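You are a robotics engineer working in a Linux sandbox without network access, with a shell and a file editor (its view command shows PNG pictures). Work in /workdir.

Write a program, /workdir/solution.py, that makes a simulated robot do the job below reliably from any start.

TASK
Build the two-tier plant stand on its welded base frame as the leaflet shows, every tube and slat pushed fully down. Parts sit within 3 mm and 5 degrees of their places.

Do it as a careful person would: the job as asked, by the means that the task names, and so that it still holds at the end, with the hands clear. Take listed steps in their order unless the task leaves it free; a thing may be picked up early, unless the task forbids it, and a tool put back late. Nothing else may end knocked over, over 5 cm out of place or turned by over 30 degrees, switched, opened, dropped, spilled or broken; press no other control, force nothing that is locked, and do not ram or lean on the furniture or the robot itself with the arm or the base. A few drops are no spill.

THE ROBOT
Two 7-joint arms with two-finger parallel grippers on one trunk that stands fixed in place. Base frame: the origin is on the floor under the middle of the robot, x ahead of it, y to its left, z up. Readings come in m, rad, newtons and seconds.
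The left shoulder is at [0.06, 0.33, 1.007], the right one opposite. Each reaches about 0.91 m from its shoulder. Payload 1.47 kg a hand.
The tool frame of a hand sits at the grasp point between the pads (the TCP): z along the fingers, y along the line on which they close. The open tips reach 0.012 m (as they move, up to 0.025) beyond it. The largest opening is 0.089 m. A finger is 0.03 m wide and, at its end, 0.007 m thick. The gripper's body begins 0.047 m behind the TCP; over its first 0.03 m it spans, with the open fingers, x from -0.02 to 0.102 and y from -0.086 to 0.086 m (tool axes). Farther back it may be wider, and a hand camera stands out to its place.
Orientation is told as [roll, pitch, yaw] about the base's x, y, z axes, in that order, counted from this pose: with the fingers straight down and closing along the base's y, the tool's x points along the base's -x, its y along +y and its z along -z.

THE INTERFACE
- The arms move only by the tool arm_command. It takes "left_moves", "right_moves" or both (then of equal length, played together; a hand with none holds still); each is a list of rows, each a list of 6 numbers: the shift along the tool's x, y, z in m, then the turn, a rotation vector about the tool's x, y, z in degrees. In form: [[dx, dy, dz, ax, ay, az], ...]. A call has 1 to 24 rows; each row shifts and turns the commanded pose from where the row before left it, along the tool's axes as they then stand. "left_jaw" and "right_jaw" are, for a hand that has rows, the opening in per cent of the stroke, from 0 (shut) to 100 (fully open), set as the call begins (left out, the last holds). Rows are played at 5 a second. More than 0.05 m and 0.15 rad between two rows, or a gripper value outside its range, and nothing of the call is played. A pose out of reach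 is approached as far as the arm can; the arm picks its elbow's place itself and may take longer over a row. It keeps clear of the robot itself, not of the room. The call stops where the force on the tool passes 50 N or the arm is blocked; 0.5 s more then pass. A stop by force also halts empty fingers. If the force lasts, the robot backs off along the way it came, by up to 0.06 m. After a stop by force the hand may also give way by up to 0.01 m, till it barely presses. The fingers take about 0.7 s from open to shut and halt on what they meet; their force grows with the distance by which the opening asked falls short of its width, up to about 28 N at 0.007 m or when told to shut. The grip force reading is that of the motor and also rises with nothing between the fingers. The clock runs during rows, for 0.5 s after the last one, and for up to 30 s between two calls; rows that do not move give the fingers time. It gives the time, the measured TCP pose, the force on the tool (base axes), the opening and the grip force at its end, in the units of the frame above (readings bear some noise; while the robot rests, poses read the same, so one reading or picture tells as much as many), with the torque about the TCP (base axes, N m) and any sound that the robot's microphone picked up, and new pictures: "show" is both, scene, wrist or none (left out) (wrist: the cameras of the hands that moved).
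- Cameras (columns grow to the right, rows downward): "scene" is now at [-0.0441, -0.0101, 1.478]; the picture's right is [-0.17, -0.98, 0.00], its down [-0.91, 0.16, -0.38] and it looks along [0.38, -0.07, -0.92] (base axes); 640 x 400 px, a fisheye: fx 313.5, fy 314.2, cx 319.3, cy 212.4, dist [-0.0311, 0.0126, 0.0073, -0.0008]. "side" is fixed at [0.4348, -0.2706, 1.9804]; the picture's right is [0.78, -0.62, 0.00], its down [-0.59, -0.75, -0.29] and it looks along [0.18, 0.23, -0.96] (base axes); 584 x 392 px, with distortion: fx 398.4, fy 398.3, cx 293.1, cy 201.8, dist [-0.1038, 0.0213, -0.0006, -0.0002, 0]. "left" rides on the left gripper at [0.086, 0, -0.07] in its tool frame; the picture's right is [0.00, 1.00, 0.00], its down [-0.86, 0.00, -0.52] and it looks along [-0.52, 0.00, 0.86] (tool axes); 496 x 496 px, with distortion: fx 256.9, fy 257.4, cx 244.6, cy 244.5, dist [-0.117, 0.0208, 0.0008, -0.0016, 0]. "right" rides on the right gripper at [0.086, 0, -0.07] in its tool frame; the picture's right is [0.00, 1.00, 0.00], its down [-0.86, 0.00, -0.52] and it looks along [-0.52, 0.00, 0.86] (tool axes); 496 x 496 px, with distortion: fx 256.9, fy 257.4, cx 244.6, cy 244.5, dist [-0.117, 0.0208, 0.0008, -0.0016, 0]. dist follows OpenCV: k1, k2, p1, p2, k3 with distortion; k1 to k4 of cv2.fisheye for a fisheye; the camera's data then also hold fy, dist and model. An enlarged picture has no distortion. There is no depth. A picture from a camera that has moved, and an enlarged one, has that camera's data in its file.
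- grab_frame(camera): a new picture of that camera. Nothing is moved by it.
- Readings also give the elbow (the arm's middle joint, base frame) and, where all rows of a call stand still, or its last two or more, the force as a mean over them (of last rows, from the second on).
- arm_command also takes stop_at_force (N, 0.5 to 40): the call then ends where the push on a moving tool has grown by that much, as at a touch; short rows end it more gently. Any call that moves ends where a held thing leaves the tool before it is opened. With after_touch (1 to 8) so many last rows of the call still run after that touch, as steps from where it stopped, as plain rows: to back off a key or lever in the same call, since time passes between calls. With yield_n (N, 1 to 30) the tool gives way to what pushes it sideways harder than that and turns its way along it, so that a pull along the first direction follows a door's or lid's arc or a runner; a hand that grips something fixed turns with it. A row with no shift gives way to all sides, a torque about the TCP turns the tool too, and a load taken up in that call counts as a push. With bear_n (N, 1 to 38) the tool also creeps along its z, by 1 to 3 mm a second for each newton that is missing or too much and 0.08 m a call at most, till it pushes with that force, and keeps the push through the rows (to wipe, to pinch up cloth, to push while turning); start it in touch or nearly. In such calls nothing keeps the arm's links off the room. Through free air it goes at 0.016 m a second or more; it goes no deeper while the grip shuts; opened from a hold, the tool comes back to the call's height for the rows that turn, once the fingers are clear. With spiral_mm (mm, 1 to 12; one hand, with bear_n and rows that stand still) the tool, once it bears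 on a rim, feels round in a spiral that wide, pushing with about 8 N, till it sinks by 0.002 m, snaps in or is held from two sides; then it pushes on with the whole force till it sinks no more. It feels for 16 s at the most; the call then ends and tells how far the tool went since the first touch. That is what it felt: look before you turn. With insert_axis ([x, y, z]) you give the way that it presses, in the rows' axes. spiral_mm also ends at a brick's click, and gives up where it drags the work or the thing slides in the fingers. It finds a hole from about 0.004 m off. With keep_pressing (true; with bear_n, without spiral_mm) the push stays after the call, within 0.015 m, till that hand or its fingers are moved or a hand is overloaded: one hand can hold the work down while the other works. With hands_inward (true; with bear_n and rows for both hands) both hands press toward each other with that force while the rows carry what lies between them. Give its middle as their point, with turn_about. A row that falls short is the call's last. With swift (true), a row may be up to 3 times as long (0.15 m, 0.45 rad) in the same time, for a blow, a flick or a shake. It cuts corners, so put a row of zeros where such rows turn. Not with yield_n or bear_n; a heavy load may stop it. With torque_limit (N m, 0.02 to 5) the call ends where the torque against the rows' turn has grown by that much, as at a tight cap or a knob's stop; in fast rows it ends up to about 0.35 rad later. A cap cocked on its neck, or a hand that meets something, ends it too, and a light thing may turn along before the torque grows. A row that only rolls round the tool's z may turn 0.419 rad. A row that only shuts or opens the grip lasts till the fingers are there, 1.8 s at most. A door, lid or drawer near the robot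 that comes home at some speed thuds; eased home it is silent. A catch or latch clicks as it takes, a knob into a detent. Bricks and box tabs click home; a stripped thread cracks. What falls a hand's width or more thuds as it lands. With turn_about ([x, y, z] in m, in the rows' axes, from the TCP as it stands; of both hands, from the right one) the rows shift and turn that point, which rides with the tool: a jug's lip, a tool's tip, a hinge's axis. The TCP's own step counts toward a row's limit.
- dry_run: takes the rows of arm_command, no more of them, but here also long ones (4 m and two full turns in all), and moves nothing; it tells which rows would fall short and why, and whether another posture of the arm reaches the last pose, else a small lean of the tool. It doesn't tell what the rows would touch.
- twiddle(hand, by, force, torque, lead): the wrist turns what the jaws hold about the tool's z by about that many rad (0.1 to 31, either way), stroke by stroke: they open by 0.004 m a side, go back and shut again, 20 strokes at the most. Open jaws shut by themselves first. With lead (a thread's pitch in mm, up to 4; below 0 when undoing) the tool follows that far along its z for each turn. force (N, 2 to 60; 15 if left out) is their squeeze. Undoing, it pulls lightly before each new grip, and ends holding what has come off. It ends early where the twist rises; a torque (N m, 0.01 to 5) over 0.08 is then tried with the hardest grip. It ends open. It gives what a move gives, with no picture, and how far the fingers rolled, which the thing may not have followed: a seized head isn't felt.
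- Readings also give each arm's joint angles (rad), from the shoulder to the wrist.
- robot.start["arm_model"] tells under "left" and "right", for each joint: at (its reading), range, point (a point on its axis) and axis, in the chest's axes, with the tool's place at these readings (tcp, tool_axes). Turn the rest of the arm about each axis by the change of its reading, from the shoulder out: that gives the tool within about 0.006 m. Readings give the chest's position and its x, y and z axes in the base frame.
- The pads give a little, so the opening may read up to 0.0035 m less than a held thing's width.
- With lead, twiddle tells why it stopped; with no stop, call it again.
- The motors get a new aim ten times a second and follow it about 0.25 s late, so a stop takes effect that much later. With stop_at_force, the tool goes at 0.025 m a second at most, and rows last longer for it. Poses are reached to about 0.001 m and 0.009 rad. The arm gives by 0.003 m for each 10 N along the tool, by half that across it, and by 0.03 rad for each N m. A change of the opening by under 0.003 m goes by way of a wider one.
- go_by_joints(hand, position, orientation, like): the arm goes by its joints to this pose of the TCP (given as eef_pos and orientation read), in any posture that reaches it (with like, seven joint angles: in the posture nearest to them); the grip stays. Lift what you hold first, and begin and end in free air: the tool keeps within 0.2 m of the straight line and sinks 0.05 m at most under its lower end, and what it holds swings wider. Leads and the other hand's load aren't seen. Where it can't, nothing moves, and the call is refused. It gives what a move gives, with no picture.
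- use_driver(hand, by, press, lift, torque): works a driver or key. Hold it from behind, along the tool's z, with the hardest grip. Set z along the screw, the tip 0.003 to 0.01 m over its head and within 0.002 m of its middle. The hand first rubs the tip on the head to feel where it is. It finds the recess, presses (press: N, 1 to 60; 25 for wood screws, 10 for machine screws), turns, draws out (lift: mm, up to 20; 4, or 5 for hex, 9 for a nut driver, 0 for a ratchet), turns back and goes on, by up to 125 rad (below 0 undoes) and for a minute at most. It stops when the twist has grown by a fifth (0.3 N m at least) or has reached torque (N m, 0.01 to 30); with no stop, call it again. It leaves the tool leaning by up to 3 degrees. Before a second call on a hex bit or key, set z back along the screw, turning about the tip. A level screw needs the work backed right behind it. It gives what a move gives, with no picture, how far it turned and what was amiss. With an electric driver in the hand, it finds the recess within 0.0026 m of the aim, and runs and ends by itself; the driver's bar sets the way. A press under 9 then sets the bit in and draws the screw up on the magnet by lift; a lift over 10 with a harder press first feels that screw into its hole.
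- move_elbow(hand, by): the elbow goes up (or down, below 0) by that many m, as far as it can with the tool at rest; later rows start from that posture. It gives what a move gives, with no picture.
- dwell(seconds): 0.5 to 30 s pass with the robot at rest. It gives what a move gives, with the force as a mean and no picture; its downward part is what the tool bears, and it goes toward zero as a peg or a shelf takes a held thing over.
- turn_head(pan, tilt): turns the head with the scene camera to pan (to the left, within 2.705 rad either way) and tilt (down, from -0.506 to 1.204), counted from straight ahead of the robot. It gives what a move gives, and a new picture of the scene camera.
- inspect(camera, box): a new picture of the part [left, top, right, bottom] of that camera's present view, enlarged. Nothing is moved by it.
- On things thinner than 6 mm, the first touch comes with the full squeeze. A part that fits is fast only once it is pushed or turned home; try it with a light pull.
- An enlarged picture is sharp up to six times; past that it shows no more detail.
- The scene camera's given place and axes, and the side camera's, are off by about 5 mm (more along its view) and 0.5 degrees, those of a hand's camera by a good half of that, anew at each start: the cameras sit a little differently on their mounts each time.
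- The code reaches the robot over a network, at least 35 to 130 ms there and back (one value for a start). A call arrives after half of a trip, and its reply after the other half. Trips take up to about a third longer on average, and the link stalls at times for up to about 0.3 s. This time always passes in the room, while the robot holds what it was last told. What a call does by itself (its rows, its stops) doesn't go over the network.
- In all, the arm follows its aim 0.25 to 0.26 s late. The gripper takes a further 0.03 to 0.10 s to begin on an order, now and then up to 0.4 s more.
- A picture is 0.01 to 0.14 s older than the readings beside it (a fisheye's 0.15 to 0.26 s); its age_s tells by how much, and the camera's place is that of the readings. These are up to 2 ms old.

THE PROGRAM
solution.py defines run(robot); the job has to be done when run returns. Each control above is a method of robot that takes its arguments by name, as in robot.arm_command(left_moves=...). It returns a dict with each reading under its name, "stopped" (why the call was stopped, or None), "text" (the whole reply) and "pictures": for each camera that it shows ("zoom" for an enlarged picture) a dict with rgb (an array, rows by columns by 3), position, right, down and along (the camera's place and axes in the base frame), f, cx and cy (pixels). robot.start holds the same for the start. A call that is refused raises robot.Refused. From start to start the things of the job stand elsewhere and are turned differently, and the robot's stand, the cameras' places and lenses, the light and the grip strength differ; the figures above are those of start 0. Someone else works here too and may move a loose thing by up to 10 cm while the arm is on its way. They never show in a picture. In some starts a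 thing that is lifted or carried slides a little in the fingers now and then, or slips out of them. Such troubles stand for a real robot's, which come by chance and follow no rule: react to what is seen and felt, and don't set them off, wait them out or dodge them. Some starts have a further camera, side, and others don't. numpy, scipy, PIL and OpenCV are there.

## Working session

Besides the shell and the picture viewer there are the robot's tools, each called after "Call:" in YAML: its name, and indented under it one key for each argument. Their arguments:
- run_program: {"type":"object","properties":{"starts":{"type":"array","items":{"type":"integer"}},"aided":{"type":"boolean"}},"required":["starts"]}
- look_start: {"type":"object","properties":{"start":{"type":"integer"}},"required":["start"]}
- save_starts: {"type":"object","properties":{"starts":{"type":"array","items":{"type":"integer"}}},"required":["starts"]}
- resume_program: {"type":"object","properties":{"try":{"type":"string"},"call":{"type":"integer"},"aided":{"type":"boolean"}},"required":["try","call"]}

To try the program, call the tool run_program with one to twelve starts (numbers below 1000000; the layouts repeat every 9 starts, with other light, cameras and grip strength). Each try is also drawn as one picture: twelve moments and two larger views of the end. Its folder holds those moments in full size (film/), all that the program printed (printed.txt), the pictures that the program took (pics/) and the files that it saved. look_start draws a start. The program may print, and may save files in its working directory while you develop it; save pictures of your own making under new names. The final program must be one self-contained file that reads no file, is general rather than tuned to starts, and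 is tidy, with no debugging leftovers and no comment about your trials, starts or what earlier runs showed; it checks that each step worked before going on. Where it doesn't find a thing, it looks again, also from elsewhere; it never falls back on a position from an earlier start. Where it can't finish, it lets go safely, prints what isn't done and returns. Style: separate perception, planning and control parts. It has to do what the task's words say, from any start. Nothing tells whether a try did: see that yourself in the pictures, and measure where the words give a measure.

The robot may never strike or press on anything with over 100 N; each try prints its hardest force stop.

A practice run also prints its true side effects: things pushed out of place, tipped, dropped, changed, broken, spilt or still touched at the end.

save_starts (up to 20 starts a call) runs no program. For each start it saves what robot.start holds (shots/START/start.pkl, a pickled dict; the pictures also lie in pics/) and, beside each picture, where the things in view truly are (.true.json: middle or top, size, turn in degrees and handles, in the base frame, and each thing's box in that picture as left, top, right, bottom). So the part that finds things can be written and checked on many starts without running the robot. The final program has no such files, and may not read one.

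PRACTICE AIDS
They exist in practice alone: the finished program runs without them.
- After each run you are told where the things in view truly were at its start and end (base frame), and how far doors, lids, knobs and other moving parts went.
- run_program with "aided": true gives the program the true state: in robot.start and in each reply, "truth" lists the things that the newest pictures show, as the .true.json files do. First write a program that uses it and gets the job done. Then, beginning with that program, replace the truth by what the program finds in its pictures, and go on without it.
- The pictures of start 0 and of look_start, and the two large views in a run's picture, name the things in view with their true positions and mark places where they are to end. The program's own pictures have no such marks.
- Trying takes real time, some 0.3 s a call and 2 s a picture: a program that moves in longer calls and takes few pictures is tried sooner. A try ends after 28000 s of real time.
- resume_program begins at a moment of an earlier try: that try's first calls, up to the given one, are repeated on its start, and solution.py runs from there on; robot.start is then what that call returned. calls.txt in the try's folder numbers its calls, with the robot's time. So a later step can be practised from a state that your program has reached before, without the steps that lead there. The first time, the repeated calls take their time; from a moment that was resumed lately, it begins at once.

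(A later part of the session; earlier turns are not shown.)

```bash
cd /workdir; cat src/d_control.py src/e_job.py
```

```text
# ======================================================================================================================
# Control
# ======================================================================================================================

class Setback(Exception):
    """Something didn't go as planned, and the scene has to be looked over."""


class Arm:
    """Moves one arm and checks each reply."""

    FINGERS_DOWN = np.diag([-1.0, 1.0, -1.0])
    STILL = [0.0] * 6

    def __init__(self, robot, hand):
        self.robot, self.hand = robot, hand
        self.mount, self.grey = np.zeros(6), None
        self.held_width = None
        self.note(robot.start)

    def note(self, reply):
        """Takes the readings of a reply; whether the call ended at a touch that it was asked to feel for."""
        self.tool = shift(*reply[f"{self.hand}_eef_pos"])
        self.tool[:3, :3] = Rotation.from_euler("xyz", reply[f"{self.hand}_orientation"]).as_matrix() @ self.FINGERS_DOWN
        self.opening = reply[f"{self.hand}_grip_width"]
        self.joints, self.force = np.array(reply[f"{self.hand}_joint angles"]), np.array(reply[f"{self.hand}_force"])
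        stopped = reply["stopped"] or ""
        if self.held_width and ("left the tool" in stopped or self.opening < self.held_width / 2):
            self.held_width = None
            raise Setback(f"the part slipped out of the {self.hand} hand")
        if "blocked" in stopped or "passed its limit" in stopped:
            raise Setback(f"the {self.hand} arm was stopped: {stopped}")
        return bool(stopped)

    def command(self, rows, opening=None, **options):
        options[f"{self.hand}_moves"] = rows
        if opening is not None:
            options[f"{self.hand}_jaw"] = float(np.clip(100 * opening / STROKE, 0, 100))
        try:
            return self.robot.arm_command(**options)
        except self.robot.Refused as refusal:
            raise Setback(f"the {self.hand} arm refused a move: {refusal}") from None

    def move(self, goal, step=0.03, touch=None):
        """Goes straight to the goal, by so much a row; with a touch force, whether it ended at such a touch."""
        distance, angle = gap(self.tool, goal)
        count = int(max(distance / step, angle / 0.11)) + 1
        poses = [between(self.tool, goal, share) for share in np.linspace(0, 1, count + 1)]
        rows = [(twist_of(inverse(a) @ b) / [1, 1, 1, DEGREE, DEGREE, DEGREE]).tolist() for a, b in zip(poses, poses[1:])]
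        options = {"stop_at_force": touch} if touch else {}
        return any(self.note(self.command(rows[first:first + 24], **options)) for first in range(0, count, 24))

    def glide(self, goal, touch=6):
        """A short move close to things, which mustn't meet any."""
        if self.move(goal, 0.005, touch):
            raise Setback(f"the {self.hand} hand touched something on its way")

    def settle(self, goal):
        """Takes out what is left of the way to the goal."""
        for _ in range(2):
            distance, angle = gap(self.tool, goal)
            if distance < 0.0013 and angle < 0.01:
                return
            self.glide(goal)
        distance, angle = gap(self.tool, goal)
        if distance > 0.004 or angle > 0.04:
            raise Setback(f"the {self.hand} hand can't take its pose")

    def swing(self, goal, posture):
        """Goes to the goal by the joints, into the given posture; whether the robot took that on."""
        orientation = Rotation.from_matrix(goal[:3, :3] @ self.FINGERS_DOWN).as_euler("xyz")
        try:
            self.note(self.robot.go_by_joints(hand=self.hand, position=goal[:3, 3].tolist(),
                                              orientation=orientation.tolist(), like=posture.tolist()))
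        except self.robot.Refused:
            return False
        return True

    def open(self, opening):
        self.held_width = None
        self.note(self.command([self.STILL], opening))

    def grip(self, width):
        """Shuts the fingers on a part of that width."""
        self.note(self.command([self.STILL], 0))
        if not -0.004 < self.opening - width < 0.003:
            raise Setback(f"the {self.hand} hand shut to {self.opening * 1000:.0f} mm instead of {width * 1000:.0f} mm")
        self.held_width = width

    def push(self, goal, force):
        """Goes down slowly toward the goal, up to that force; whether something bore the push."""
        return self.move(goal, 0.003, touch=force) or self.force[2] > force / 3

    def feel_down(self, force):
        """Bears down and feels round until what the hand holds sinks in."""
        down = (-self.tool[2, :3]).tolist()
        self.note(self.command([self.STILL] * 3, bear_n=force, spiral_mm=5, insert_axis=down))

    def wipe(self, way, force):
        """Moves level by the way, bearing down all along."""
        count = int(np.linalg.norm(way) / 0.006) + 1
        row = [*(way @ self.tool[:3, :3] / count).tolist(), 0.0, 0.0, 0.0]
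        self.note(self.command([self.STILL] * 2 + [row] * count, bear_n=force, insert_axis=(-self.tool[2, :3]).tolist()))

    def look(self):
        reply = self.command([self.STILL] * 2, show="wrist")
        self.note(reply)
        picture = reply["pictures"][self.hand]
        if self.grey is None:
            self.grey = colour_cast(picture["rgb"])
        return View(self.hand, picture, self.tool, self.opening, self.mount, self.grey)


# ======================================================================================================================
# The job
# ======================================================================================================================

class Builder:
    """Works through the leaflet, and looks the table over after every setback."""

    PATIENCE = 10

    def __init__(self, robot):
        self.scene = Scene()
        self.planner = Planner(robot.start, self.scene)
        self.arms = {hand: Arm(robot, hand) for hand in HANDS}
        self.active = None
        self.surveys = 0

    # ---------------------------------------------------------------------------------------------------- getting about

    def over_table(self, hand, x, y, height, heading, lean):
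        """A tool pose that is mirrored for the right hand."""
        side = SIDES[HANDS.index(hand)]
        return hand_pose((x, side * y, self.scene.height + height), side * heading, lean)

    def waiting_pose(self, hand):
        return self.over_table(hand, 0.54, 0.37, 0.32, 0, 35)

    def use(self, hand):
        """The arm for the next piece of work, after the other one has made room."""
        if self.active not in (None, hand):
            self.travel(self.arms[self.active], self.waiting_pose(self.active))
        self.active = hand
        return self.arms[hand]

    def travel(self, arm, goal, load=None):
        """Goes up, over and down to the goal. A load is the held part, posed in the tool's frame."""
        kinematics = self.planner.arms[arm.hand]
        points = gripper_points(round(arm.opening, 2))[0]
        if load:
            points = np.r_[points, apply(load.pose, part_points(load.shape))]
        posture = kinematics.posture(goal)
        change = 0 if posture is None else np.abs(posture - arm.joints).max()
        by_joints = change > (1.6 if load else 0.5)
        above_start, above_goal = self.planner.route(arm.hand, arm.tool, goal, points, 0.06 if by_joints else 0.02)
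        if gap(arm.tool, above_start)[0] > 0.003:
            arm.move(above_start)
        if not (by_joints and arm.swing(above_goal, posture)):
            arm.move(above_goal)
        if gap(above_goal, goal)[0] > 0.003:
            arm.move(goal)
        distance, angle = gap(arm.tool, goal)
        if distance > 0.02 or angle > 0.1:
            raise Setback(f"the {arm.hand} hand fell short of its goal")

    def unfold(self):
        """Brings both hands from wherever they start to their waiting poses."""
        for hand in reversed(HANDS):
            arm, goal = self.arms[hand], self.waiting_pose(hand)
            if not arm.swing(goal, self.planner.arms[hand].posture(goal)):
                arm.move(goal)

    # ---------------------------------------------------------------------------------------------------------- looking

    def look_from(self, hand, poses):
        arm, views = self.use(hand), []
        for pose in poses:
            if self.planner.arms[hand].slack(pose) > 0.01:
                self.travel(arm, pose)
                if arm.opening > 0.002:
                    arm.open(0)
                views.append(arm.look())
        return views

    def overview(self):
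        """Views of the whole table, from other places each time."""
        dx, dy = ((0, 0), (0.03, -0.04), (-0.03, 0.03), (0.04, 0.03), (-0.02, -0.05))[self.surveys % 5]
        spots = [(0.56, 0.33, 0.29, 0, 35), (0.7, 0.36, 0.26, 0, 25), (0.6, 0.12, 0.29, 0, 35)]
        if self.scene.seated:
            spots[2:] = [(0.72, 0.14, 0.28, -20, 30), (0.54, 0.08, 0.27, 0, 45)]
        self.surveys += 1
        return [view for hand in sorted(HANDS, key=lambda hand: hand != self.active)
                for view in self.look_from(hand, [self.over_table(hand, x + dx, y + dy, *rest) for x, y, *rest in spots])]

    def first_look(self):
        """Finds the frame, and by it the table's height and the errors of the camera mounts; then the parts."""
        scene, views = self.scene, self.overview()
        pose = first_sight(views, scene)
        if pose is None:
            raise Setback("the base frame isn't to be seen")
        scene.frame = Body(FRAME, pose)
        x, y = pose[:2, 3]
        close = []
        for hand in sorted(HANDS, key=lambda hand: hand != self.active):
            side = SIDES[HANDS.index(hand)]
            close += self.look_from(hand, [self.over_table(hand, x + dx, side * y + dy, *rest) for dx, dy, *rest in
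                                           ((-0.055, 0, 0.18, 0, 22), (-0.065, 0.07, 0.18, -90, 30), (-0.095, 0.02, 0.19, -20, 55))])
        calibration = calibrate(views + close, scene)
        if calibration is None:
            scene.frame = None
            raise Setback("the views of the base frame don't agree")
        mounts, scene.frame.pose = calibration
        for view in views + close:
            view.remount(mounts[view.hand])
        for hand, arm in self.arms.items():
            arm.mount = mounts[hand]
        scene.height = scene.frame.position[2]
        scene.front = table_front(views, scene)
        take_stock(views, scene)

    def survey(self):
        if not self.scene.frame:
            self.first_look()
        elif not take_stock(self.overview(), self.scene):
            raise Setback("the stand isn't to be seen")

    def check_stand(self, view, spread):
        if update_stand([view], self.scene, self.scene.others(), spread).missed > REFUTED:
            raise Setback("the stand isn't where it should be")

    # ------------------------------------------------------------------------------------------------- moving the frame

    def bring_frame(self):
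        """Draws the frame by its near bar to where the hands can lie along the slats."""
        scene = self.scene
        goal, in_the_way = self.planner.building_place()
        for part in in_the_way:
            move = part in scene.loose and (self.planner.set_aside(part) or self.planner.drag(part))
            if move:
                return self.carry_out(move)
        arm, hold = self.use("left"), hand_pose((-CORNER_X, 0, 0.034), -90, 30)
        self.travel(arm, shift(z=0.09) @ scene.frame.pose @ hold)
        arm.open(0.04)
        self.check_stand(arm.look(), NUDGED)
        tool = scene.frame.pose @ hold
        arm.move(shift(z=0.04) @ tool)
        arm.settle(shift(z=0.04) @ tool)
        arm.glide(tool)
        arm.grip(BAR)
        self.check_stand(arm.look(), RESTING)
        grip = inverse(scene.frame.pose) @ arm.tool
        stuck = arm.move(goal @ grip, 0.005, touch=20)
        scene.frame.pose = levelled(arm.tool @ inverse(grip), scene.height)
        arm.open(0.04)
        arm.move(shift(z=0.09) @ arm.tool)
        self.check_stand(arm.look(), NUDGED)
        if stuck:
            raise Setback("the base frame is stuck")

    # ------------------------------------------------------------------------------------------------- handling a part

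    def pick_up(self, arm, move):
        """Takes the part, with a close look before and after the grip; the part as posed in the tool's frame."""
        scene, part, access = self.scene, move.part, move.pick
        self.travel(arm, along(access.tool, access.way, [Planner.WAY_LENGTH])[0])
        arm.open(access.opening)
        found = fit(part, [arm.look()], scene.bodies(part), RESTING)
        if found.missed > REFUTED or gap(found.pose, part.pose)[0] > 0.008:
            raise Setback(f"the {part.shape.name} isn't where it was")
        if found.quality > GOOD_FIT:
            part.pose = found.pose
        tool = part.pose @ move.grasp.pose
        near = along(tool, access.way, [0.035])[0]
        arm.glide(near)
        arm.settle(near)
        if arm.move(tool, 0.005, touch=5) and gap(arm.tool, tool)[0] > 0.004:
            raise Setback(f"the fingers met something beside the {part.shape.name}")
        arm.grip(move.grasp.width)
        scene.loose.remove(part)
        load = Body(part.shape, inverse(move.grasp.pose @ motion(twist_of(inverse(tool) @ arm.tool) * [1, 0, 1, 0, 1, 0])))
        if not self.check_load(arm, load, arm.look()):
            raise Setback(f"the {part.shape.name} isn't in the hand as it should be")
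        if arm.move(shift(z=0.035) @ arm.tool, 0.005, touch=20):
            raise Setback(f"the {part.shape.name} is caught")
        return load

    def check_load(self, arm, load, view):
        """Takes from the view how the part lies in the hand now; false if it isn't there to be seen."""
        found = fit_in_hand(Body(load.shape, arm.tool @ load.pose), view, self.scene)
        if found.missed < CONFIRMED and found.support > 12:
            load.pose = inverse(arm.tool) @ found.pose
        return found.missed < REFUTED

    def choose_target(self, arm, load, targets):
        """The first of the targets that the part can be brought to as it lies in the hand, with its Access."""
        grasp, part = Grasp(inverse(load.pose), round(arm.held_width, 4), 0), Body(load.shape, arm.tool @ load.pose)
        for target in targets:
            if np.isfinite(self.planner.strain(arm.hand, shift(z=0.004) @ target.pose @ grasp.pose)):
                access = (self.planner.place(arm.hand, part, grasp, target)
                          or self.planner.place(arm.hand, part, grasp, target, give=0.004))
                if access:
                    return target, access
        return None, None

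    def seat(self, arm, load, target):
        """Lines the part up over its pins or plugs and pushes it down; whether it went home."""
        scene, slot = self.scene, target.slot
        place = inverse(scene.frame.pose) @ target.pose

        def tool_at(height):
            return shift(z=height) @ scene.frame.pose @ place @ inverse(load.pose)

        def height_now():
            return arm.tool[2, 3] - tool_at(0)[2, 3]

        for attempt in range(3):
            hover = tool_at(slot.depth + 0.012)
            if load.shape is TUBE:
                hover = self.planner.inspection_pose(arm.hand, hover, Body(TUBE, hover @ load.pose))
            if attempt == 0:
                self.travel(arm, shift(z=0.015) @ hover, load)
            arm.move(hover, 0.005, touch=6)
            view = arm.look()
            if (not self.check_load(arm, load, view)
                    or update_stand([view], scene, scene.others() + [Body(load.shape, arm.tool @ load.pose)]).missed > REFUTED
                    or not self.choose_target(arm, load, [target._replace(pose=scene.frame.pose @ place)])[0]):
                return False
            if gap(arm.tool, tool_at(slot.depth + 0.012))[0] > 0.006:
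                arm.move(tool_at(slot.depth + 0.012), 0.01)
            if not arm.move(tool_at(slot.depth + 0.004), 0.005, touch=6):
                arm.settle(tool_at(slot.depth + 0.004))
            borne = arm.push(tool_at(-0.012), 12)
            if 0.004 < height_now() < slot.depth + 0.004:
                arm.feel_down(18)
            if borne and -0.008 < height_now() < 0.004:
                return True
            arm.move(shift(z=slot.depth + 0.012 - height_now()) @ arm.tool, 0.005)
        return False

    def let_go(self, arm, access):
        arm.open(min(access.opening, arm.held_width + 0.01))
        arm.move(along(arm.tool, access.way, [0.02])[0], 0.006)
        arm.move(along(arm.tool, access.way, [Planner.WAY_LENGTH - 0.01])[0], 0.02)

    def set_down(self, arm, load, targets):
        """Lays the held part on the first free place that suits the grip."""
        target, access = self.choose_target(arm, load, targets)
        if not target:
            raise Setback(f"there is no place to put the {load.shape.name}")
        self.travel(arm, shift(z=0.025) @ access.tool, load)
        arm.move(shift(z=-0.002) @ access.tool, 0.004, touch=5)
        self.let_go(arm, access)

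    def draw_along(self, arm, drag):
        """Sets the shut fingertips on a part and draws it along."""
        self.travel(arm, shift(z=0.04) @ drag.tool)
        arm.open(0)
        if arm.move(shift(z=-0.01) @ drag.tool, 0.005, touch=3):
            arm.wipe(drag.way, 6)
        arm.move(shift(z=0.03) @ arm.tool, 0.01)

    def carry_out(self, move):
        """Takes one part to the stand, or to a better place on the table."""
        scene, arm = self.scene, self.use(move.hand)
        if isinstance(move, Drag):
            self.draw_along(arm, move)
            raise Setback(f"the {move.part.shape.name} couldn't be gripped where it lay, and was drawn aside")
        load = self.pick_up(arm, move)
        if move.target.slot:
            targets = [move.target] + self.planner.slot_targets(scene.open_slots())
            target, access = self.choose_target(arm, load, targets)
            if target and self.seat(arm, load, target):
                self.let_go(arm, access)
                scene.seated.append(target.slot)
                view = arm.look()
                update_stand([view], scene, scene.others())
                found, error = misplacement(target.slot, [view], scene)
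                if found.missed > REFUTED or (found.quality > GOOD_FIT and error > 0.009):
                    raise Setback(f"{target.slot.name} doesn't look seated")
                return print(f"{target.slot.name} is in place")
        part = Body(load.shape, arm.tool @ load.pose)
        spare = (target for _, targets in self.planner.resting_places(part) for target in targets)
        self.set_down(arm, load, spare if move.target.slot else [move.target, *spare])
        raise Setback(f"the {load.shape.name} was put down, to be taken anew")

    # ---------------------------------------------------------------------------------------------------- the whole job

    def back_off(self):
        """Lowers whatever is still held until it rests, lets go, and takes the hand up."""
        if self.active:
            arm = self.arms[self.active]
            if arm.held_width:
                arm.move(shift(z=self.scene.height + 0.02 - arm.tool[2, 3]) @ arm.tool, 0.005, touch=5)
            if 0.002 < arm.opening < STROKE / 2:
                arm.open(arm.opening + 0.007)
            way = Z if abs(arm.tool[2, 1]) < 0.8 else -arm.tool[:3, 2]
            arm.move(along(arm.tool, way, [0.05])[0], 0.005, touch=15)

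    def advance(self):
        """Does the next thing that is to be done."""
        scene, slots = self.scene, self.scene.open_slots()
        offset = scene.frame.position[:2] - (BUILDING_DISTANCE, 0)
        if not scene.seated and (np.abs(offset) > (0.012, 0.035)).any():
            return self.bring_frame()
        move = self.planner.next_move(slots)
        if not move:
            raise Setback(f"no part is to be had for {slots[0].name}")
        self.carry_out(move)

    def build(self):
        """Goes on until a last look shows the stand complete, or until setbacks keep it from getting any further."""
        setbacks, furthest = 0, 0
        self.unfold()
        while setbacks < self.PATIENCE:
            try:
                if setbacks:
                    self.back_off()
                self.survey()
                while self.scene.open_slots():
                    self.advance()
                self.survey()
                if not self.scene.open_slots():
                    return True
                raise Setback("the last look shows a part out of place")
            except Setback as setback:
                print(f"setback: {setback}")
                setbacks = 1 if len(self.scene.seated) > furthest else setbacks + 1
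                furthest = max(furthest, len(self.scene.seated))
        return False

    def withdraw(self, done):
        try:
            if not done:
                self.back_off()
            for hand, arm in self.arms.items():
                self.travel(arm, self.waiting_pose(hand))
        except Setback as setback:
            print(f"the hands may not be clear: {setback}")


def run(robot):
    builder = Builder(robot)
    done = builder.build()
    builder.withdraw(done)
    if done:
        print("the plant stand is built")
    else:
        print("not done:", ", ".join(slot.name for slot in SLOTS if slot not in builder.scene.seated) or "the last check")
```

```bash
cd /workdir; sed -n 258,285p src/b_perception.py; cat dev/x_drop.py dev/debug.py dev/build.sh dev/judge.py dev/off.py; ls runs; cat dev/rp.py dev/ed.py
```

```text
    def misfit(numbers):
        mounts, frame = unpack(numbers)
        parts = [mount / ([0.003] * 3 + [0.005] * 3) for mount in mounts.values()]
        for (view, found), weight in zip(fits, weights):
            seen = view.stated @ motion(mounts[view.hand]) @ inverse(view.pose) @ found.pose
            parts.append(weight @ np.r_[seen[:3, 3] - frame[:3, 3], twist_of(seen @ inverse(frame))[3:]])
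        return np.concatenate(parts)

    return unpack(least_squares(misfit, np.zeros(16), x_scale=0.001, loss="soft_l1", f_scale=2).x)


# ----------------------------------------------------------------------------------------------------------- searching

class Hull:
    """The space over the table that looks like a material in every view, though no known body explains it."""

    CELL = 0.004

    def __init__(self, material, views, scene, known):
        self.corner = np.array([WORK_FRONT, -WORK_SIDE, scene.height - 0.02])
        size = np.ceil(np.array([WORK_BACK - WORK_FRONT, 2 * WORK_SIDE, 0.23]) / self.CELL).astype(int)
        self.cells = np.zeros(size, np.float32)
        maps = [self.votes(material, view, known) for view in views]
        plane = np.indices(size[:2]).reshape(2, -1).T
        for level in range(1, size[2] - 1):
            points = self.corner + np.c_[plane, np.full(len(plane), level)] * self.CELL
            least, voters = np.ones(len(points)), np.zeros(len(points))
            for view, (vote, depth) in zip(views, maps):


# dev only: lets go of parts on purpose, to exercise the recovery
import os as _os
_rng = np.random.default_rng(int.from_bytes(_os.urandom(4), 'little'))
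_doomed = set(_rng.choice(np.arange(1, 18), 5, replace=False)); _carries = [0]
_travel = Builder.travel
def _dropping_travel(self, arm, goal, load=None):
    if load:
        _carries[0] += 1
        if _carries[0] in _doomed:
            points = np.r_[gripper_points(round(arm.opening, 2))[0], apply(load.pose, part_points(load.shape))]
            a, b = self.planner.route(arm.hand, arm.tool, goal, points, 0.02)
            f = _rng.uniform(-0.15, 1.1); g = float(np.clip(f, 0, 1))
            arm.move(a); arm.move(between(a, b, g))
            if f > 1: arm.move(goal)
            width, arm.held_width = arm.held_width, None
            rest = twist_of(inverse(arm.tool) @ between(a, b, min(g + 0.08, 1))) / [1, 1, 1, DEGREE, DEGREE, DEGREE] / 4 if f < 0.9 else np.zeros(6)
            arm.note(arm.command([rest.tolist()] * 4, width + 0.004)); arm.note(arm.command([arm.STILL] * 3))
            _log('DROP', load.shape.name, 'at %.2f' % f, _show(arm.tool)[:3])
            raise Setback('test drop')
    return _travel(self, arm, goal, load)
Builder.travel = _dropping_travel


# ---- development recorder (not part of the final program)
import pickle as _pickle, time as _time, traceback as _tb
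np.set_printoptions(precision=1, suppress=True, linewidth=200)
_LOG = None
_NOW = [0, 0.0]
def _log(*a):
    _LOG.write('%4d %6.1f ' % tuple(_NOW) + ' '.join(str(x) for x in a) + '\n'); _LOG.flush()
def _show(P, Q=None):
    if Q is None: return np.r_[P[:3, 3] * 1000, twist_of(P)[3:] / DEGREE]
    return np.r_[(P[:3, 3] - Q[:3, 3]) * 1000, twist_of(P @ inverse(Q))[3:] / DEGREE]
def _o(T): return (round(np.degrees(np.arctan2(T[1, 0], T[0, 0]))), round(np.degrees(np.arccos(np.clip(-T[2, 2], -1, 1)))), round(np.degrees(np.arcsin(np.clip(T[2, 1], -1, 1)))))
class _Rec:
    def __init__(s, robot):
        s._r = robot; s.start = robot.start; s.Refused = robot.Refused; s._f = open('rec.pkl', 'wb'); s._put('start', {}, robot.start)
    def _put(s, name, kw, r):
        if isinstance(r, dict): r = dict(r, pictures={k: {a: b for a, b in p.items() if a != 'rgb'} for k, p in r.get('pictures', {}).items()})
        _pickle.dump((name, kw, r), s._f); s._f.flush()
    def __getattr__(s, name):
        def call(**kw):
            try: r = getattr(s._r, name)(**kw)
            except s.Refused as e:
                s._put(name, kw, str(e)); _NOW[0] += 1; _log('REFUSED', name, str(e)[:200]); raise
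            s._put(name, kw, r); _NOW[0] += 1; _NOW[1] = r.get('time', _NOW[1])
            extra = [l for l in r['text'].split('\n') if any(w in l for w in ('sound', 'heard', 'thud', 'click', 'leant', 'out of reach', 'spiral', 'felt'))]
            if r['stopped'] or extra: _log('  reply', name, {k: v for k, v in kw.items() if not k.endswith('moves')} if name == 'arm_command' else '', (r['stopped'] or '')[:90], [x[:160] for x in extra if x[:20] not in (r['stopped'] or '')], r.get('left_force'), r.get('right_force'))
            return r
        return call
def _wrap(owner, name, after):
    old = owner[name] if isinstance(owner, dict) else getattr(owner, name)
    def new(*a, **k):
        t = _time.process_time(); r = old(*a, **k); after(r, _time.process_time() - t, *a); return r
    if isinstance(owner, dict): owner[name] = new
    else: setattr(owner, name, new)
_G = globals()
_wrap(_G, 'take_stock', lambda r, t, v, sc: _log('STOCK', r, '%.1fs' % t, 'frame', _show(sc.frame.pose), 'holder', sc.holder and _show(sc.holder.pose)[[0, 1, 5]], 'seated', len(sc.seated), ''.join('\n                 %s %s x%s z%s' % (b.shape.name, b.position * 1000, np.round(b.pose[:3, 0] * 10), np.round(b.pose[:3, 2] * 10)) for b in sc.loose)))
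_wrap(_G, 'calibrate', lambda r, t, *a: _log('CALIB', r and (r[0]['left'] * 1000, r[0]['right'] * 1000, _show(r[1]))))
_wrap(_G, 'identify', lambda r, t, sh, p, lv, *a: _log('  ident', sh.name, lv, _show(p), '->', _show(r.pose), 'q%.2f' % r.quality) if not lv or r.quality < 0.8 else None)
_wrap(_G, 'fit_in_hand', lambda r, t, b, v, sc: _log('  inhand', b.shape.name, (lambda w: np.r_[w[:3] * 1000, w[3:] / DEGREE])(twist_of(inverse(v.tool) @ r.pose @ inverse(b.pose) @ v.tool)), 'q%.2f m%.2f' % (r.quality, r.missed), np.sqrt(np.diag(r.covariance))[[0, 2, 4]] * [1000, 1000, 57]))
_wrap(_G, 'update_stand', lambda r, t, v, sc, *a: _log('  stand', 'q%.2f m%.2f' % (r.quality, r.missed), _show(sc.frame.pose)[[0, 1, 5]]))
_wrap(_G, 'misplacement', lambda r, t, slot, v, sc: _log('  placed?', slot.name, _show(r[0].pose, sc.frame.pose @ slot.pose), 'q%.2f m%.2f e%.1f' % (r[0].quality, r[0].missed, r[1] * 1000)) if slot in sc.seated or r[0].quality > 0.5 else None)
_wrap(Planner, 'next_move', lambda m, t, *a: _log('MOVE', ('DRAG', m.hand, m.part.shape.name, m.part.position * 1000, _o(m.tool), m.way * 1000) if isinstance(m, Drag) else m and (m.hand, m.part.shape.name, m.part.position * 1000, _o(m.pick.tool), float(m.pick.opening), '->', m.target.slot.name if m.target.slot else m.target.pose[:3, 3] * 1000, _o(m.target.pose @ m.grasp.pose), round(m.grasp.cost, 2)), '%.1fs' % t))
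_wrap(Builder, 'seat', lambda r, t, b, arm, load, tg: _log('  seat', r, _show(arm.tool @ load.pose, tg.pose)))
_wrap(Arm, 'feel_down', lambda r, t, *a: _log('  SPIRAL'))
_wrap(Arm, 'swing', lambda r, t, arm, g, q: _log('  swing', arm.hand, r, np.round(arm.joints, 1), np.round(q, 1)) if np.abs(arm.joints - q).max() > 0.5 else None)
import sys as _sys
_B = []
_wrap(Builder, '__init__', lambda r, t, b, *a: _B.append(b))
def _plain(sc): return dict(height=sc.height, front=sc.front, frame=sc.frame and sc.frame.pose.copy(), holder=sc.holder.pose.copy() if sc.holder else None, seated=[s.name for s in sc.seated], loose=[(b.shape.name, b.pose.copy()) for b in sc.loose])
def _dump(kind, **k):
    with open('looks.pkl', 'ab') as f: _pickle.dump(dict(k, kind=kind, n=_NOW[0], scene=_plain(_B[0].scene)), f)
def _looked(r, t, arm):
    f = _sys._getframe(2); load = f.f_locals.get('load')
    _dump('look', hand=arm.hand, mount=arm.mount, where=f.f_code.co_name, up=f.f_back.f_code.co_name, load=load and (load.shape.name, load.pose.copy()))
_wrap(Arm, 'look', _looked)
_wrap(Builder, 'survey', lambda r, t, b: _dump('stock', mounts={h: a.mount for h, a in b.arms.items()}))
_print, _run = print, run
def print(*a):
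    _log('PRINT', *a)
    if 'in place' not in a[0]: _print(*a)
def run(robot):
    global _LOG
    _LOG = open('log.txt', 'w')
    try: _run(_Rec(robot))
    except Exception:
        _log(_tb.format_exc()); raise
    finally: _log('cpu', _time.process_time())
#!/bin/sh
cd /workdir
cat src/[a-e]_*.py > /tmp/sol.py
cp /tmp/sol.py dev/sol.py
if [ "$1" = debug ]; then cat /tmp/sol.py dev/debug.py $2 > solution.py; elif [ "$1" = final ]; then cp /tmp/sol.py solution.py; fi
"""One line per try from the recorded truth (aided) and the log"""
import sys,re; sys.path.insert(0,'/workdir/dev')
from rp import *
for d in sorted(sum((glob.glob('/workdir/runs/'+a) for a in sys.argv[1:]),[])):
    log=open(d+'/log.txt').read(); L=log.split('\n')
    sb=[re.sub(r'.*setback: ','',l) for l in L if 'setback' in l]
    from collections import Counter
    print(os.path.basename(d),L[-2][:40],'BUILT' if 'is built' in log else 'FAILED', 'spirals',log.count('SPIRAL'),'drags',log.count("'DRAG'"),dict(Counter(s[:44] for s in sb)))
import sys, pickle, time; sys.path.insert(0,'/workdir/dev')
import sol; from sol import *
from mont import mont, P
np.set_printoptions(precision=2,suppress=True,linewidth=170)
def toolpose(r,h):
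    T=shift(*r[h+'_eef_pos']); T[:3,:3]=Rotation.from_euler('xyz',r[h+'_orientation']).as_matrix()@np.diag([-1.,1,-1]); return T
def mkview(r,mounts=None,grey=None):
    h=[k for k in r['pictures'] if k in('left','right')][0]
    return View(h,r['pictures'][h],toolpose(r,h),r[h+'_grip_width'],np.zeros(6) if mounts is None else mounts[h],colour_cast(r['pictures'][h]['rgb']) if grey is None else grey)
def draw(view,bodies,others=(),scale=2,crop=None):
    b=view.red-view.warmth; im=np.clip(np.dstack([view.red,(view.red+b)/2,b]),0,255).astype(np.uint8)
    im=cv2.resize(im,None,fx=scale,fy=scale,interpolation=cv2.INTER_CUBIC)
    for B in bodies:
        oth=[o for o in list(others)+list(bodies) if o is not B]
        E=edge_points(B.shape); pts=visible_edges(B,E,view,oth)[0]
        if not len(pts): continue
        off=np.arange(-2.5,2.6,.5); c,s,k=edge_profiles(B,E,[view],oth,B.pose,off); f,v=nearest_edges(c,off)
        for uv,ok in zip(view.project(pts),v&(np.abs(f)<1)):
            cv2.circle(im,tuple(int(t) for t in np.rint(((uv+.5)*scale-.5)*16)),16,(0,255,0) if ok else (255,0,0),-1,cv2.LINE_AA,4)
    return im
def truthbodies(T):
    out=[]
    for t in T:
        c=np.array(t.get('centre',[0,0,0]))
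        if t['name']=='wooden slat': out.append(Body(SLAT,shift(c[0],c[1],0.7475)@turn(Z,t['yaw'])))
        if t['name']=='upright tube': out.append(Body(TUBE,shift(*c)@turn(Z,t['yaw']+90)@turn(Y,-90)))
        if t['name']=='top rail': out.append(Body(RAIL,shift(c[0],c[1],0.782)@turn(Z,t['yaw']+90)))
    return out
def shape_named(n): return {s.name:s for s in (SLAT,TUBE,RAIL)}[n]
def scene_from(d):
    sc=Scene(); sc.height,sc.front=d['height'],d['front']; sc.frame=Body(FRAME,d['frame'].copy()); sc.holder=None if d['holder'] is None else Body(HOLDER,d['holder'].copy())
    sc.seated=[s for n in d['seated'] for s in SLOTS if s.name==n]; sc.loose=[Body(shape_named(n),p.copy()) for n,p in d['loose']]; return sc
def grey_of(R,h): return colour_cast(R.img(min(n for n,c in R.files if c==h and n>0),h))
def look_view(R,L): return mkview(R.reply(L['n']),{L['hand']:L['mount']},grey_of(R,L['hand']))
def tw(P,Q,tool):
    w=twist_of(inverse(tool)@P@inverse(Q)@tool); return np.r_[w[:3]*1000,w[3:]/DEGREE].round(1)

def looks(R):
    import os
    fn=R.dir+'/looks.pkl'
    if not os.path.exists(fn): return [dict(L,kind='look') for L in pickle.load(open('/tmp/looks_%s.pkl'%os.path.basename(R.dir),'rb'))]
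    out=[]
    with open(fn,'rb') as f:
        while True:
            try: out.append(pickle.load(f))
            except EOFError: return out
def look_at(R,n): return [L for L in looks(R) if L['kind']=='look' and L['n']==n][0]
002_start2
003_start2
004_start2
005_start2
006_start0
006_start1
006_start3
006_start4
006_start5
006_start6
006_start7
006_start8
007_start0
007_start2
007_start5
008_start1
008_start3
008_start4
008_start5
008_start6
008_start7
008_start8
009_start5
010_start0
010_start1
010_start2
010_start3
010_start4
010_start5
010_start6
010_start7
"""Offline access to a recorded try: R=Run('007_start5'); R.reply(n), R.img(n), R.replay(until) -> builder"""
import sys, pickle, glob, types, os, time; sys.path.insert(0,'/workdir/dev')
import numpy as np, cv2
from mont import mont
np.set_printoptions(precision=2,suppress=True,linewidth=190)
class Stop(BaseException): pass
class Refused(Exception): pass
class Run:
    def __init__(s,name):
        s.dir=glob.glob('/workdir/runs/'+name)[0]; s.rec=[]
        with open(s.dir+'/rec.pkl','rb') as f:
            while True:
                try: s.rec.append(pickle.load(f))
                except EOFError: break
        # picture files in order
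        s.files={}; per={}
        for fn in sorted(glob.glob(s.dir+'/pics/*.png'),key=lambda f:int(os.path.basename(f).split('_')[0])):
            per.setdefault(os.path.basename(fn)[:-4].split('_',1)[1],[]).append(fn)
        for n,(nm,kw,r) in enumerate(s.rec):
            if isinstance(r,dict):
                for cam in r['pictures']:
                    if per.get(cam): s.files[n,cam]=per[cam].pop(0)
    def pics(s,a=0,b=10**9): return [n for n,c in s.files if a<=n<=b and n]
    def img(s,n,cam=None):
        fn=[f for (m,c),f in s.files.items() if m==n and cam in (None,c)][0]
        return cv2.imread(fn)[...,::-1].copy()
    def reply(s,n):
        r=s.rec[n][2]
        if not isinstance(r,dict): return r
        return dict(r,pictures={c:dict(p,rgb=s.img(n,c)) for c,p in r['pictures'].items()})
    def truth(s,n): return s.rec[n][2].get('truth')
    def module(s,src=None):
        text=open(src or s.dir+'/solution.py').read().split('# ---- development recorder')[0]
        m=types.ModuleType('m'); exec(compile(text,'m','exec'),m.__dict__); return m
    def replay(s,until,src=None,hook=None):
        """Runs the try's program on the recorded replies; stops before call until+1. Returns module, builder, frames."""
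        m=s.module(src); run=s
        class Robot:
            start=run.reply(0); n=0
            def __getattr__(r,name):
                def call(**kw):
                    if Robot.n>=until:
                        f=sys._getframe(); Robot.frames={}
                        while f: Robot.frames.setdefault(f.f_code.co_name,dict(f.f_locals)); f=f.f_back
                        raise Stop
                    Robot.n+=1; nm,kw0,rep=run.rec[Robot.n]
                    assert nm==name,(Robot.n,nm,name)
                    if isinstance(rep,str): raise Refused(rep)
                    return run.reply(Robot.n)
                return call
        Robot.Refused=Refused
        if hook: hook(m,Robot)
        b=m.Builder(Robot()); m.print=lambda *a:None
        try: b.build()
        except Stop: pass
        return m,b,getattr(Robot,'frames',None)
    def calls(s,a,b):
        for n in range(a,b+1):
            nm,kw,r=s.rec[n]
            if not isinstance(r,dict): print(n,nm,'REFUSED'); continue
            h=kw.get('hand') or ('left' if 'left_moves' in kw else 'right')
            print(n,nm[:3],h[0],len(kw.get(h+'_moves',[])),{k:(round(v,1) if isinstance(v,float) else v) for k,v in kw.items() if not k.endswith('moves') and k not in('hand','position','orientation','like')},np.round(np.array(r[h+'_eef_pos'])*1000,1),np.round(np.degrees(r[h+'_orientation']),1),'w%.1f'%(r[h+'_grip_width']*1000),r[h+'_force'],(r['stopped'] or '')[:60], 't%.0f'%r['time'])
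A,B,C,D,E=['/workdir/src/%s.py'%n for n in('a_models','b_perception','c_planning','d_control','e_job')]
def sub(fn,a,b):
    s=open(fn).read(); assert s.count(a)==1,(fn,s.count(a),a); open(fn,'w').write(s.replace(a,b))
def span(fn,a,b,new):
    """replaces from a up to (not including) b; b None = end of file"""
    s=open(fn).read(); assert s.count(a)==1,(fn,s.count(a),a); i=s.index(a); j=len(s) if b is None else s.index(b,i+1); open(fn,'w').write(s[:i]+new+s[j:])
```

```bash
cd /workdir; python dev/judge.py '010_*' '008_*'; python dev/drops.py 2>&1 | tail -60; cat dev/drops.py dev/events.py dev/lg.sh
```

```text
008_start1  391  672.8 cpu 61.58183261 BUILT spirals 1 drags 0 {"upright 2 doesn't look seated": 1}
008_start3  404  877.9 cpu 227.143519789 FAILED spirals 0 drags 0 {'the part slipped out of the left hand': 1, "upright 2 doesn't look seated": 1, 'the part slipped out of the right hand': 1, 'no part is to be had for upright 4': 9}
008_start4  547  980.0 cpu 143.97288698 BUILT spirals 1 drags 0 {'the fingers met something beside the slat': 1, 'the upright was put down, to be taken anew': 1, "upright 2 doesn't look seated": 1, "upright 3 doesn't look seated": 1, 'no part is to be had for upright 4': 1, 'the part slipped out of the right hand': 1, 'the part slipped out of the left hand': 1}
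008_start5  359  610.5 cpu 56.648544841 BUILT spirals 0 drags 0 {}
008_start6  459  846.4 cpu 93.70856601 BUILT spirals 1 drags 0 {"upright 1 doesn't look seated": 1, "upright 2 doesn't look seated": 1, 'the part slipped out of the right hand': 1, 'the part slipped out of the left hand': 1}
008_start7  398  703.2 cpu 65.498255808 BUILT spirals 0 drags 0 {"upright 2 doesn't look seated": 1, "upright 3 doesn't look seated": 1}
008_start8  405  741.2 cpu 68.531865837 BUILT spirals 3 drags 0 {'the left hand shut to 0 mm instead of 30 mm': 1}
010_start0  573 1133.8 cpu 232.176952552 FAILED spirals 1 drags 7 {'test drop': 3, "the top rail couldn't be gripped where it la": 7, 'the right hand fell short of its goal': 2}
010_start1  680 1630.9 cpu 624.816595964 FAILED spirals 0 drags 11 {'test drop': 4, "the upright couldn't be gripped where it lay": 11, 'no part is to be had for upright 4': 1, "the upright isn't where it was": 3}
010_start2  443  961.7 cpu 434.520181177 FAILED spirals 0 drags 0 {'test drop': 5, 'the slat was put down, to be taken anew': 3, 'the left arm was stopped: stopped in row 11 ': 1, 'the left arm was stopped: stopped in row 15 ': 1}
010_start3  471 1135.0 cpu 470.934785011 FAILED spirals 0 drags 0 {'the fingers met something beside the slat': 1, 'test drop': 2, 'no part is to be had for upright 4': 6, 'the left hand shut to 0 mm instead of 20 mm': 4}
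010_start4  487 1018.6 cpu 264.631471889 FAILED spirals 0 drags 9 {'test drop': 5, "the upright couldn't be gripped where it lay": 9}
010_start5  579 1089.3 cpu 223.772366852 BUILT spirals 1 drags 1 {'test drop': 5, "the top rail couldn't be gripped where it la": 1, 'the right hand shut to 0 mm instead of 30 mm': 1}
010_start6  530 1022.3 cpu 178.297806983 BUILT spirals 0 drags 0 {'the fingers met something beside the slat': 1, 'test drop': 4, 'the part slipped out of the right hand': 1}
010_start7  577 1405.9 cpu 557.695884683 FAILED spirals 0 drags 0 {'the fingers met something beside the slat': 1, 'test drop': 3, 'the left hand shut to 0 mm instead of 20 mm': 8, 'no part is to be had for upright 3': 1, 'no part is to be had for upright 4': 3}
"""Where each deliberate or real drop began and where the part came to lie"""
import sys,re; sys.path.insert(0,'/workdir/dev')
from rp import *
for d in sorted(sum((glob.glob('/workdir/runs/'+a) for a in sys.argv[1:]),[])):
    R=Run(os.path.basename(d)); L=open(d+'/log.txt').read().split('\n'); mv=''
    for l in L:
        if ' MOVE ' in l: mv=l
        if ' DROP ' in l or 'slipped out' in l:
            n=int(l.split()[0]); h='left' if "'left'" in mv else 'right'
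            k=n
            while k>0 and not(R.rec[k][2][h+'_grip_width']>0.012 and R.rec[k][2][h+'_finger_force']>10): k-=1
            p=np.array(R.rec[k][2][h+'_eef_pos']); T0=[t for t in R.truth(k) or [] if 'centre' in t]
            if not T0: print(os.path.basename(d),l[:80]); continue
            t0=min(T0,key=lambda t:np.linalg.norm(np.array(t['centre'])-p))
            m=[x for x in R.pics(n,n+40)][:8]; new=[]
            known=[t for j in range(max(1,k-130),k+1) if isinstance(R.rec[j][2],dict) for t in R.truth(j) or [] if t['name']==t0['name']]
            for j in m:
                for t in R.truth(j) or []:
                    if t['name']==t0['name'] and all(np.abs(np.array(t['centre'])-u['centre']).max()>0.004 for u in known+new): new.append(t)
            print(os.path.basename(d),n,'REAL' if 'slipped' in l else l.split(' at ')[1][:4],t0['name'],t0['centre'],re.search(r"'->', ([^,]*)",mv).group(1)[:14],'=>',[(t['centre'],t['yaw'],t.get('tilt')) for t in new])
import sys; sys.path.insert(0,'/workdir/dev')
from rp import *
from scipy.spatial.transform import Rotation
def tool(r,h):
    T=np.eye(4); T[:3,3]=r[h+'_eef_pos']; T[:3,:3]=Rotation.from_euler('xyz',r[h+'_orientation']).as_matrix()@np.diag([-1.,1,-1]); return T
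def events(name,verbose=False):
    R=Run(name); prev=None; held={}
    print('==',name)
    for n,(nm,kw,r) in enumerate(R.rec):
        if not isinstance(r,dict) or not r.get('truth'): continue
        T=[t for t in r['truth'] if 'centre' in t and 'door' not in t['name']]
        mine=[]
        for h in('left','right'):
            w=r[h+'_grip_width']; ok=0.012<w<0.033 and r[h+'_finger_force']>10
            P=tool(r,h)
            if ok:
                t=min(T,key=lambda t:np.linalg.norm(np.array(t['centre'])-P[:3,3]-[0,0,-.02])); mine.append(t)
                loc=P[:3,:3].T@(np.array(t['centre'])-P[:3,3])*1000
                if h not in held: held[h]=(n,loc,t.get('tilt'),t['name'],P[2,3])
                d=loc-held[h][1]
                if np.abs(d).max()>2.5 or abs(t.get('tilt',0)-held[h][2])>=2:
                    print(' %4d'%n,'held',h,t['name'],'since',held[h][0],'moved',np.round(d,1),'tilt',held[h][2],'->',t.get('tilt'),'rows',len(kw.get(h+'_moves',[])),nm[:3],'F',np.round(np.linalg.norm(r[h+'_force'])),'z%.0f'%(P[2,3]*1000),(r['stopped'] or '')[30:60])
                    held[h]=(n,loc,t.get('tilt'),t['name'],P[2,3])
            elif h in held:
                if w<0.012: print(' %4d'%n,'LOST',h,held[h][3],'since',held[h][0],nm,len(kw.get(h+'_moves',[])),(r['stopped'] or '')[:70])
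                del held[h]; prev=None
        names=[t['name'] for t in T]
        if prev is not None and [t['name'] for t in prev]==names and not r['pictures']:
            for a,b in zip(prev,T):
                d=np.array(b['centre'])-a['centre']
                if b not in mine and (np.abs(d).max()>.0035 or abs((a['yaw']-b['yaw']+90)%180-90)>3) and not(mine and 'frame' in mine[0]['name']):
                    dist=min(np.linalg.norm(tool(r,h)[:3,3]-a['centre']) for h in('left','right'))
                    print(' %4d'%n,'MOVED',b['name'],a['centre'],a['yaw'],a.get('tilt'),'->',b['centre'],b['yaw'],b.get('tilt'),'hand %.0f mm'%(dist*1000))
        prev=T
for name in sys.argv[1:]: 
    for d in sorted(glob.glob('/workdir/runs/'+name)): events(os.path.basename(d))
#!/bin/sh
# lg.sh run from to : short log
awk -v a=$2 -v b=$3 '/^ *[0-9]+ +[0-9]+\.[0-9] /{on=($1>=a && $1<=b)} on' runs/$1/log.txt | grep -v "placed?\|  stand q\|changed by as much" | grep -v "${4:-^XXX}" | sed 's/array(//g; s/  */ /g' | cut -c1-190
```

```bash
cd /workdir; python dev/drops.py '010_*' '008_*' '007_*' 2>&1 | cut -c1-230; python dev/events.py '008_*' 2>&1 | grep -v MOVED | cut -c1-200
```

```text
007_start0 91 REAL wooden slat [0.75, 0.252, 0.747] 'lower slat 2' => [([0.75, 0.248, 0.747], -9.0, 0)]
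008_start3 96 REAL wooden slat [0.733, 0.319, 0.782] 'lower slat 3' => [([0.732, 0.347, 0.754], 0.0, 148)]
008_start3 239 REAL upright tube [0.625, -0.235, 0.843] 'upright 4' => [([0.621, -0.271, 0.764], 85.0, 104)]
008_start4 379 REAL wooden slat [0.683, -0.343, 0.782] 'top slat 1' => [([0.681, -0.338, 0.747], 0.0, 0)]
008_start4 477 REAL wooden slat [0.753, 0.47, 0.962] 'top slat 4' => [([0.727, 0.396, 0.747], -35.0, 0)]
008_start6 203 REAL upright tube [0.553, -0.273, 0.883] 'upright 3' => [([0.551, -0.117, 0.8], -55.0, 0)]
008_start6 344 REAL wooden slat [0.777, 0.372, 0.782] 'top slat 2' => [([0.773, 0.424, 0.747], 15.0, 180)]
010_start0 101 0.62 wooden slat [0.66, 0.122, 0.822] 'lower slat 3' => [([0.668, 0.131, 0.781], -47.0, 20)]
010_start0 227 -0.1 upright tube [0.622, -0.267, 0.883] 'upright 4' => []
010_start0 307 0.93 top rail [0.666, -0.111, 0.952] 'top rail 2' => [([0.726, -0.155, 0.75], -90.0, 85)]
010_start1 58 0.04 wooden slat [0.755, 0.185, 0.82] 'lower slat 1' => [([0.756, 0.182, 0.747], -8.0, 0)]
010_start1 109 0.73 wooden slat [0.687, 0.067, 0.819] 'lower slat 2' => [([0.686, 0.065, 0.786], -66.0, 5)]
010_start1 187 0.25 upright tube [0.62, -0.105, 0.941] 'upright 1' => [([0.684, -0.124, 0.75], -97.0, 90)]
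010_start1 376 0.20 upright tube [0.652, -0.221, 0.945] 'upright 2' => [([0.652, -0.13, 0.781], -90.0, 69), ([0.654, -0.194, 0.805], -91.0, 29)]
010_start2 79 0.98 wooden slat [0.662, 0.007, 0.823] 'lower slat 2' => [([0.67, 0.009, 0.778], -90.0, 30)]
010_start2 114 0.55 wooden slat [0.684, 0.144, 0.824] 'lower slat 2' => [([0.701, 0.163, 0.747], -34.0, 0)]
010_start2 203 0.47 wooden slat [0.671, 0.128, 0.822] 'lower slat 2' => [([0.684, 0.148, 0.785], -52.0, 87)]
010_start2 405 0.85 wooden slat [0.676, -0.374, 0.909] 'lower slat 2' => [([0.692, -0.384, 0.747], -15.0, 0)]
010_start2 439 0.63 wooden slat [0.69, 0.142, 0.821] 'lower slat 2' => []
010_start3 193 0.10 upright tube [0.627, -0.139, 0.883] 'upright 3' => [([0.634, -0.097, 0.785], -1.0, 90)]
010_start3 229 0.49 upright tube [0.592, 0.022, 0.89] 'upright 3' => [([0.958, -0.082, 0.01], 167.0, 90)]
010_start4 56 0.02 wooden slat [0.696, 0.148, 0.822] 'lower slat 1' => []
010_start4 130 -0.1 wooden slat [0.772, 0.233, 0.823] 'lower slat 3' => []
010_start4 165 -0.1 wooden slat [0.772, 0.232, 0.821] 'lower slat 3' => []
010_start4 199 0.56 wooden slat [0.686, 0.107, 0.821] 'lower slat 3' => [([0.685, 0.107, 0.786], -54.0, 0)]
010_start4 254 0.39 upright tube [0.67, -0.054, 0.946] 'upright 1' => [([0.76, -0.042, 0.772], -54.0, 109)]
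010_start5 57 0.73 wooden slat [0.692, 0.047, 0.824] 'lower slat 1' => [([0.697, 0.048, 0.771], -74.0, 0)]
010_start5 154 0.29 upright tube [0.648, -0.108, 0.865] 'upright 1' => [([0.609, -0.16, 0.755], -87.0, 93)]
010_start5 190 1.05 upright tube [0.711, 0.146, 0.876] 'upright 1' => [([0.712, 0.146, 0.8], -91.0, 0)]
010_start5 246 0.68 upright tube [0.721, -0.176, 0.962] 'upright 2' => [([0.706, -0.129, 0.78], -91.0, 59)]
010_start5 349 0.26 top rail [0.758, -0.123, 0.951] 'top rail 1' => [([0.759, -0.123, 0.768], -88.0, 0)]
010_start6 127 0.76 wooden slat [0.645, 0.075, 0.82] 'lower slat 3' => [([0.627, 0.073, 0.776], -97.0, 35)]
010_start6 233 0.65 upright tube [0.553, -0.01, 0.886] 'upright 3' => [([0.553, -0.009, 0.8], -15.0, 0)]
010_start6 333 0.66 top rail [0.681, -0.157, 0.946] 'top rail 2' => [([0.7, -0.141, 0.768], -76.0, 0)]
010_start6 434 REAL wooden slat [0.758, -0.435, 0.782] 'top slat 3' => []
010_start6 468 1.00 wooden slat [0.634, 0.0, 0.951] 'top slat 3' => [([0.636, 0.0, 0.912], 90.0, 0)]
010_start7 147 0.60 upright tube [0.683, 0.008, 0.941] 'upright 1' => [([0.232, -0.158, 0.01], -164.0, 90)]
010_start7 226 0.52 upright tube [0.571, -0.051, 0.884] 'upright 3' => [([0.571, -0.05, 0.824], -92.0, 0)]
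010_start7 260 0.97 upright tube [0.55, 0.099, 0.881] 'upright 3' => [([0.534, 0.011, 0.75], 174.0, 90)]
== 008_start1
  351 held left wooden slat since 347 moved [-1.7  0.7  4.5] tilt 0 -> 1 rows 17 arm F 0.0 z986 
== 008_start3
   96 LOST left wooden slat since 93 arm_command 2 
  150 held left upright tube since 147 moved [-1.5 -0.2  2.6] tilt 0 -> 0 rows 2 arm F 2.0 z922 
  175 held right upright tube since 171 moved [ 0.3 -0.2 -0.1] tilt 0 -> 2 rows 0 go_ F 1.0 z1042 
  180 held right upright tube since 175 moved [-0.8  0.1  1.6] tilt 2 -> 0 rows 2 arm F 2.0 z894 
  219 held right upright tube since 214 moved [-0.3  0.2 -0.1] tilt 0 -> 2 rows 1 arm F 2.0 z916 
  222 held right upright tube since 219 moved [-0.  -0.2 -0.2] tilt 2 -> 0 rows 5 arm F 0.0 z901 
  239 LOST right upright tube since 236 arm_command 2 
== 008_start4
  119 held left wooden slat since 115 moved [-2.1  0.3  3.2] tilt 0 -> 1 rows 13 arm F 1.0 z845 
  140 held left upright tube since 138 moved [-11.9   0.1  19.8] tilt 0 -> 0 rows 7 arm F 2.0 z882 
  190 held left upright tube since 180 moved [-0.7  0.9 -0.6] tilt 0 -> 2 rows 14 arm F 9.0 z862 
  258 held right upright tube since 248 moved [-0.2 -0.2 -0.2] tilt 0 -> 2 rows 14 arm F 2.0 z886  the force on the tool changed
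  379 LOST right wooden slat since 376 arm_command 7 stopped in row 7 (right hand): the held thing left the tool; the comma
  477 LOST left wooden slat since 473 arm_command 17 stopped in row 8 (left hand): the held thing left the tool; the comman
== 008_start5
== 008_start6
   57 held left wooden slat since 49 moved [-3.7 -0.1  5.1] tilt 0 -> 1 rows 2 arm F 1.0 z812 
  203 LOST right upright tube since 199 arm_command 14 stopped in row 11 (right hand): the held thing left the tool; the comm
  252 held right upright tube since 250 moved [-5.5  0.1 15.7] tilt 0 -> 0 rows 7 arm F 1.0 z881 
  282 held right top rail since 273 moved [-2.2 -0.3  4.3] tilt 0 -> 1 rows 1 arm F 2.0 z934 
  344 LOST left wooden slat since 341 arm_command 7 stopped in row 7 (left hand): the held thing left the tool; the comman
== 008_start7
  141 held right upright tube since 137 moved [ 0.4 -0.2  0.2] tilt 0 -> 2 rows 0 go_ F 2.0 z1022 
  145 held right upright tube since 141 moved [-0.   0.  -0.1] tilt 2 -> 0 rows 5 arm F 2.0 z900 
== 008_start8
  165 held right upright tube since 160 moved [-0.2  1.1 -0.1] tilt 0 -> 2 rows 1 arm F 1.0 z915 
  168 held right upright tube since 165 moved [ 0.  -1.2  0.1] tilt 2 -> 0 rows 5 arm F 1.0 z900 
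  187 held right upright tube since 182 moved [-1.3  0.6  2.2] tilt 0 -> 2 rows 1 arm F 1.0 z915 
  190 held right upright tube since 187 moved [-0.1  0.2 -0.1] tilt 2 -> 0 rows 4 arm F 2.0 z903 
  252 held left wooden slat since 249 moved [-3.  -0.   3.8] tilt 0 -> 0 rows 7 arm F 1.0 z984 
  279 held right wooden slat since 271 moved [-0.5  0.9  0.5] tilt 0 -> 4 rows 1 arm F 1.0 z952 
  282 held right wooden slat since 279 moved [ 0.6 -0.1 -0.6] tilt 4 -> 0 rows 10 arm F 1.0 z935  the force on the tool changed
  337 held left wooden slat since 329 moved [0.7 0.4 0.4] tilt 0 -> 3 rows 3 arm F 1.0 z945 
  338 held left wooden slat since 337 moved [-0.2 -0.1 -0.1] tilt 3 -> 0 rows 10 arm F 1.0 z934 the force on the tool changed 
  343 held left wooden slat since 338 moved [-0.4 -0.3  0.1] tilt 0 -> 5 rows 3 arm F 2.0 z942 
  344 held left wooden slat since 343 moved [ 0.5 -0.  -1. ] tilt 5 -> 0 rows 10 arm F 1.0 z933 the force on the tool changed 
  349 held left wooden slat since 344 moved [-0.3 -0.4 -0.1] tilt 0 -> 3 rows 2 arm F 1.0 z945 
  350 held left wooden slat since 349 moved [0.2 0.3 0.5] tilt 3 -> 0 rows 10 arm F 1.0 z932 the force on the tool changed 
```

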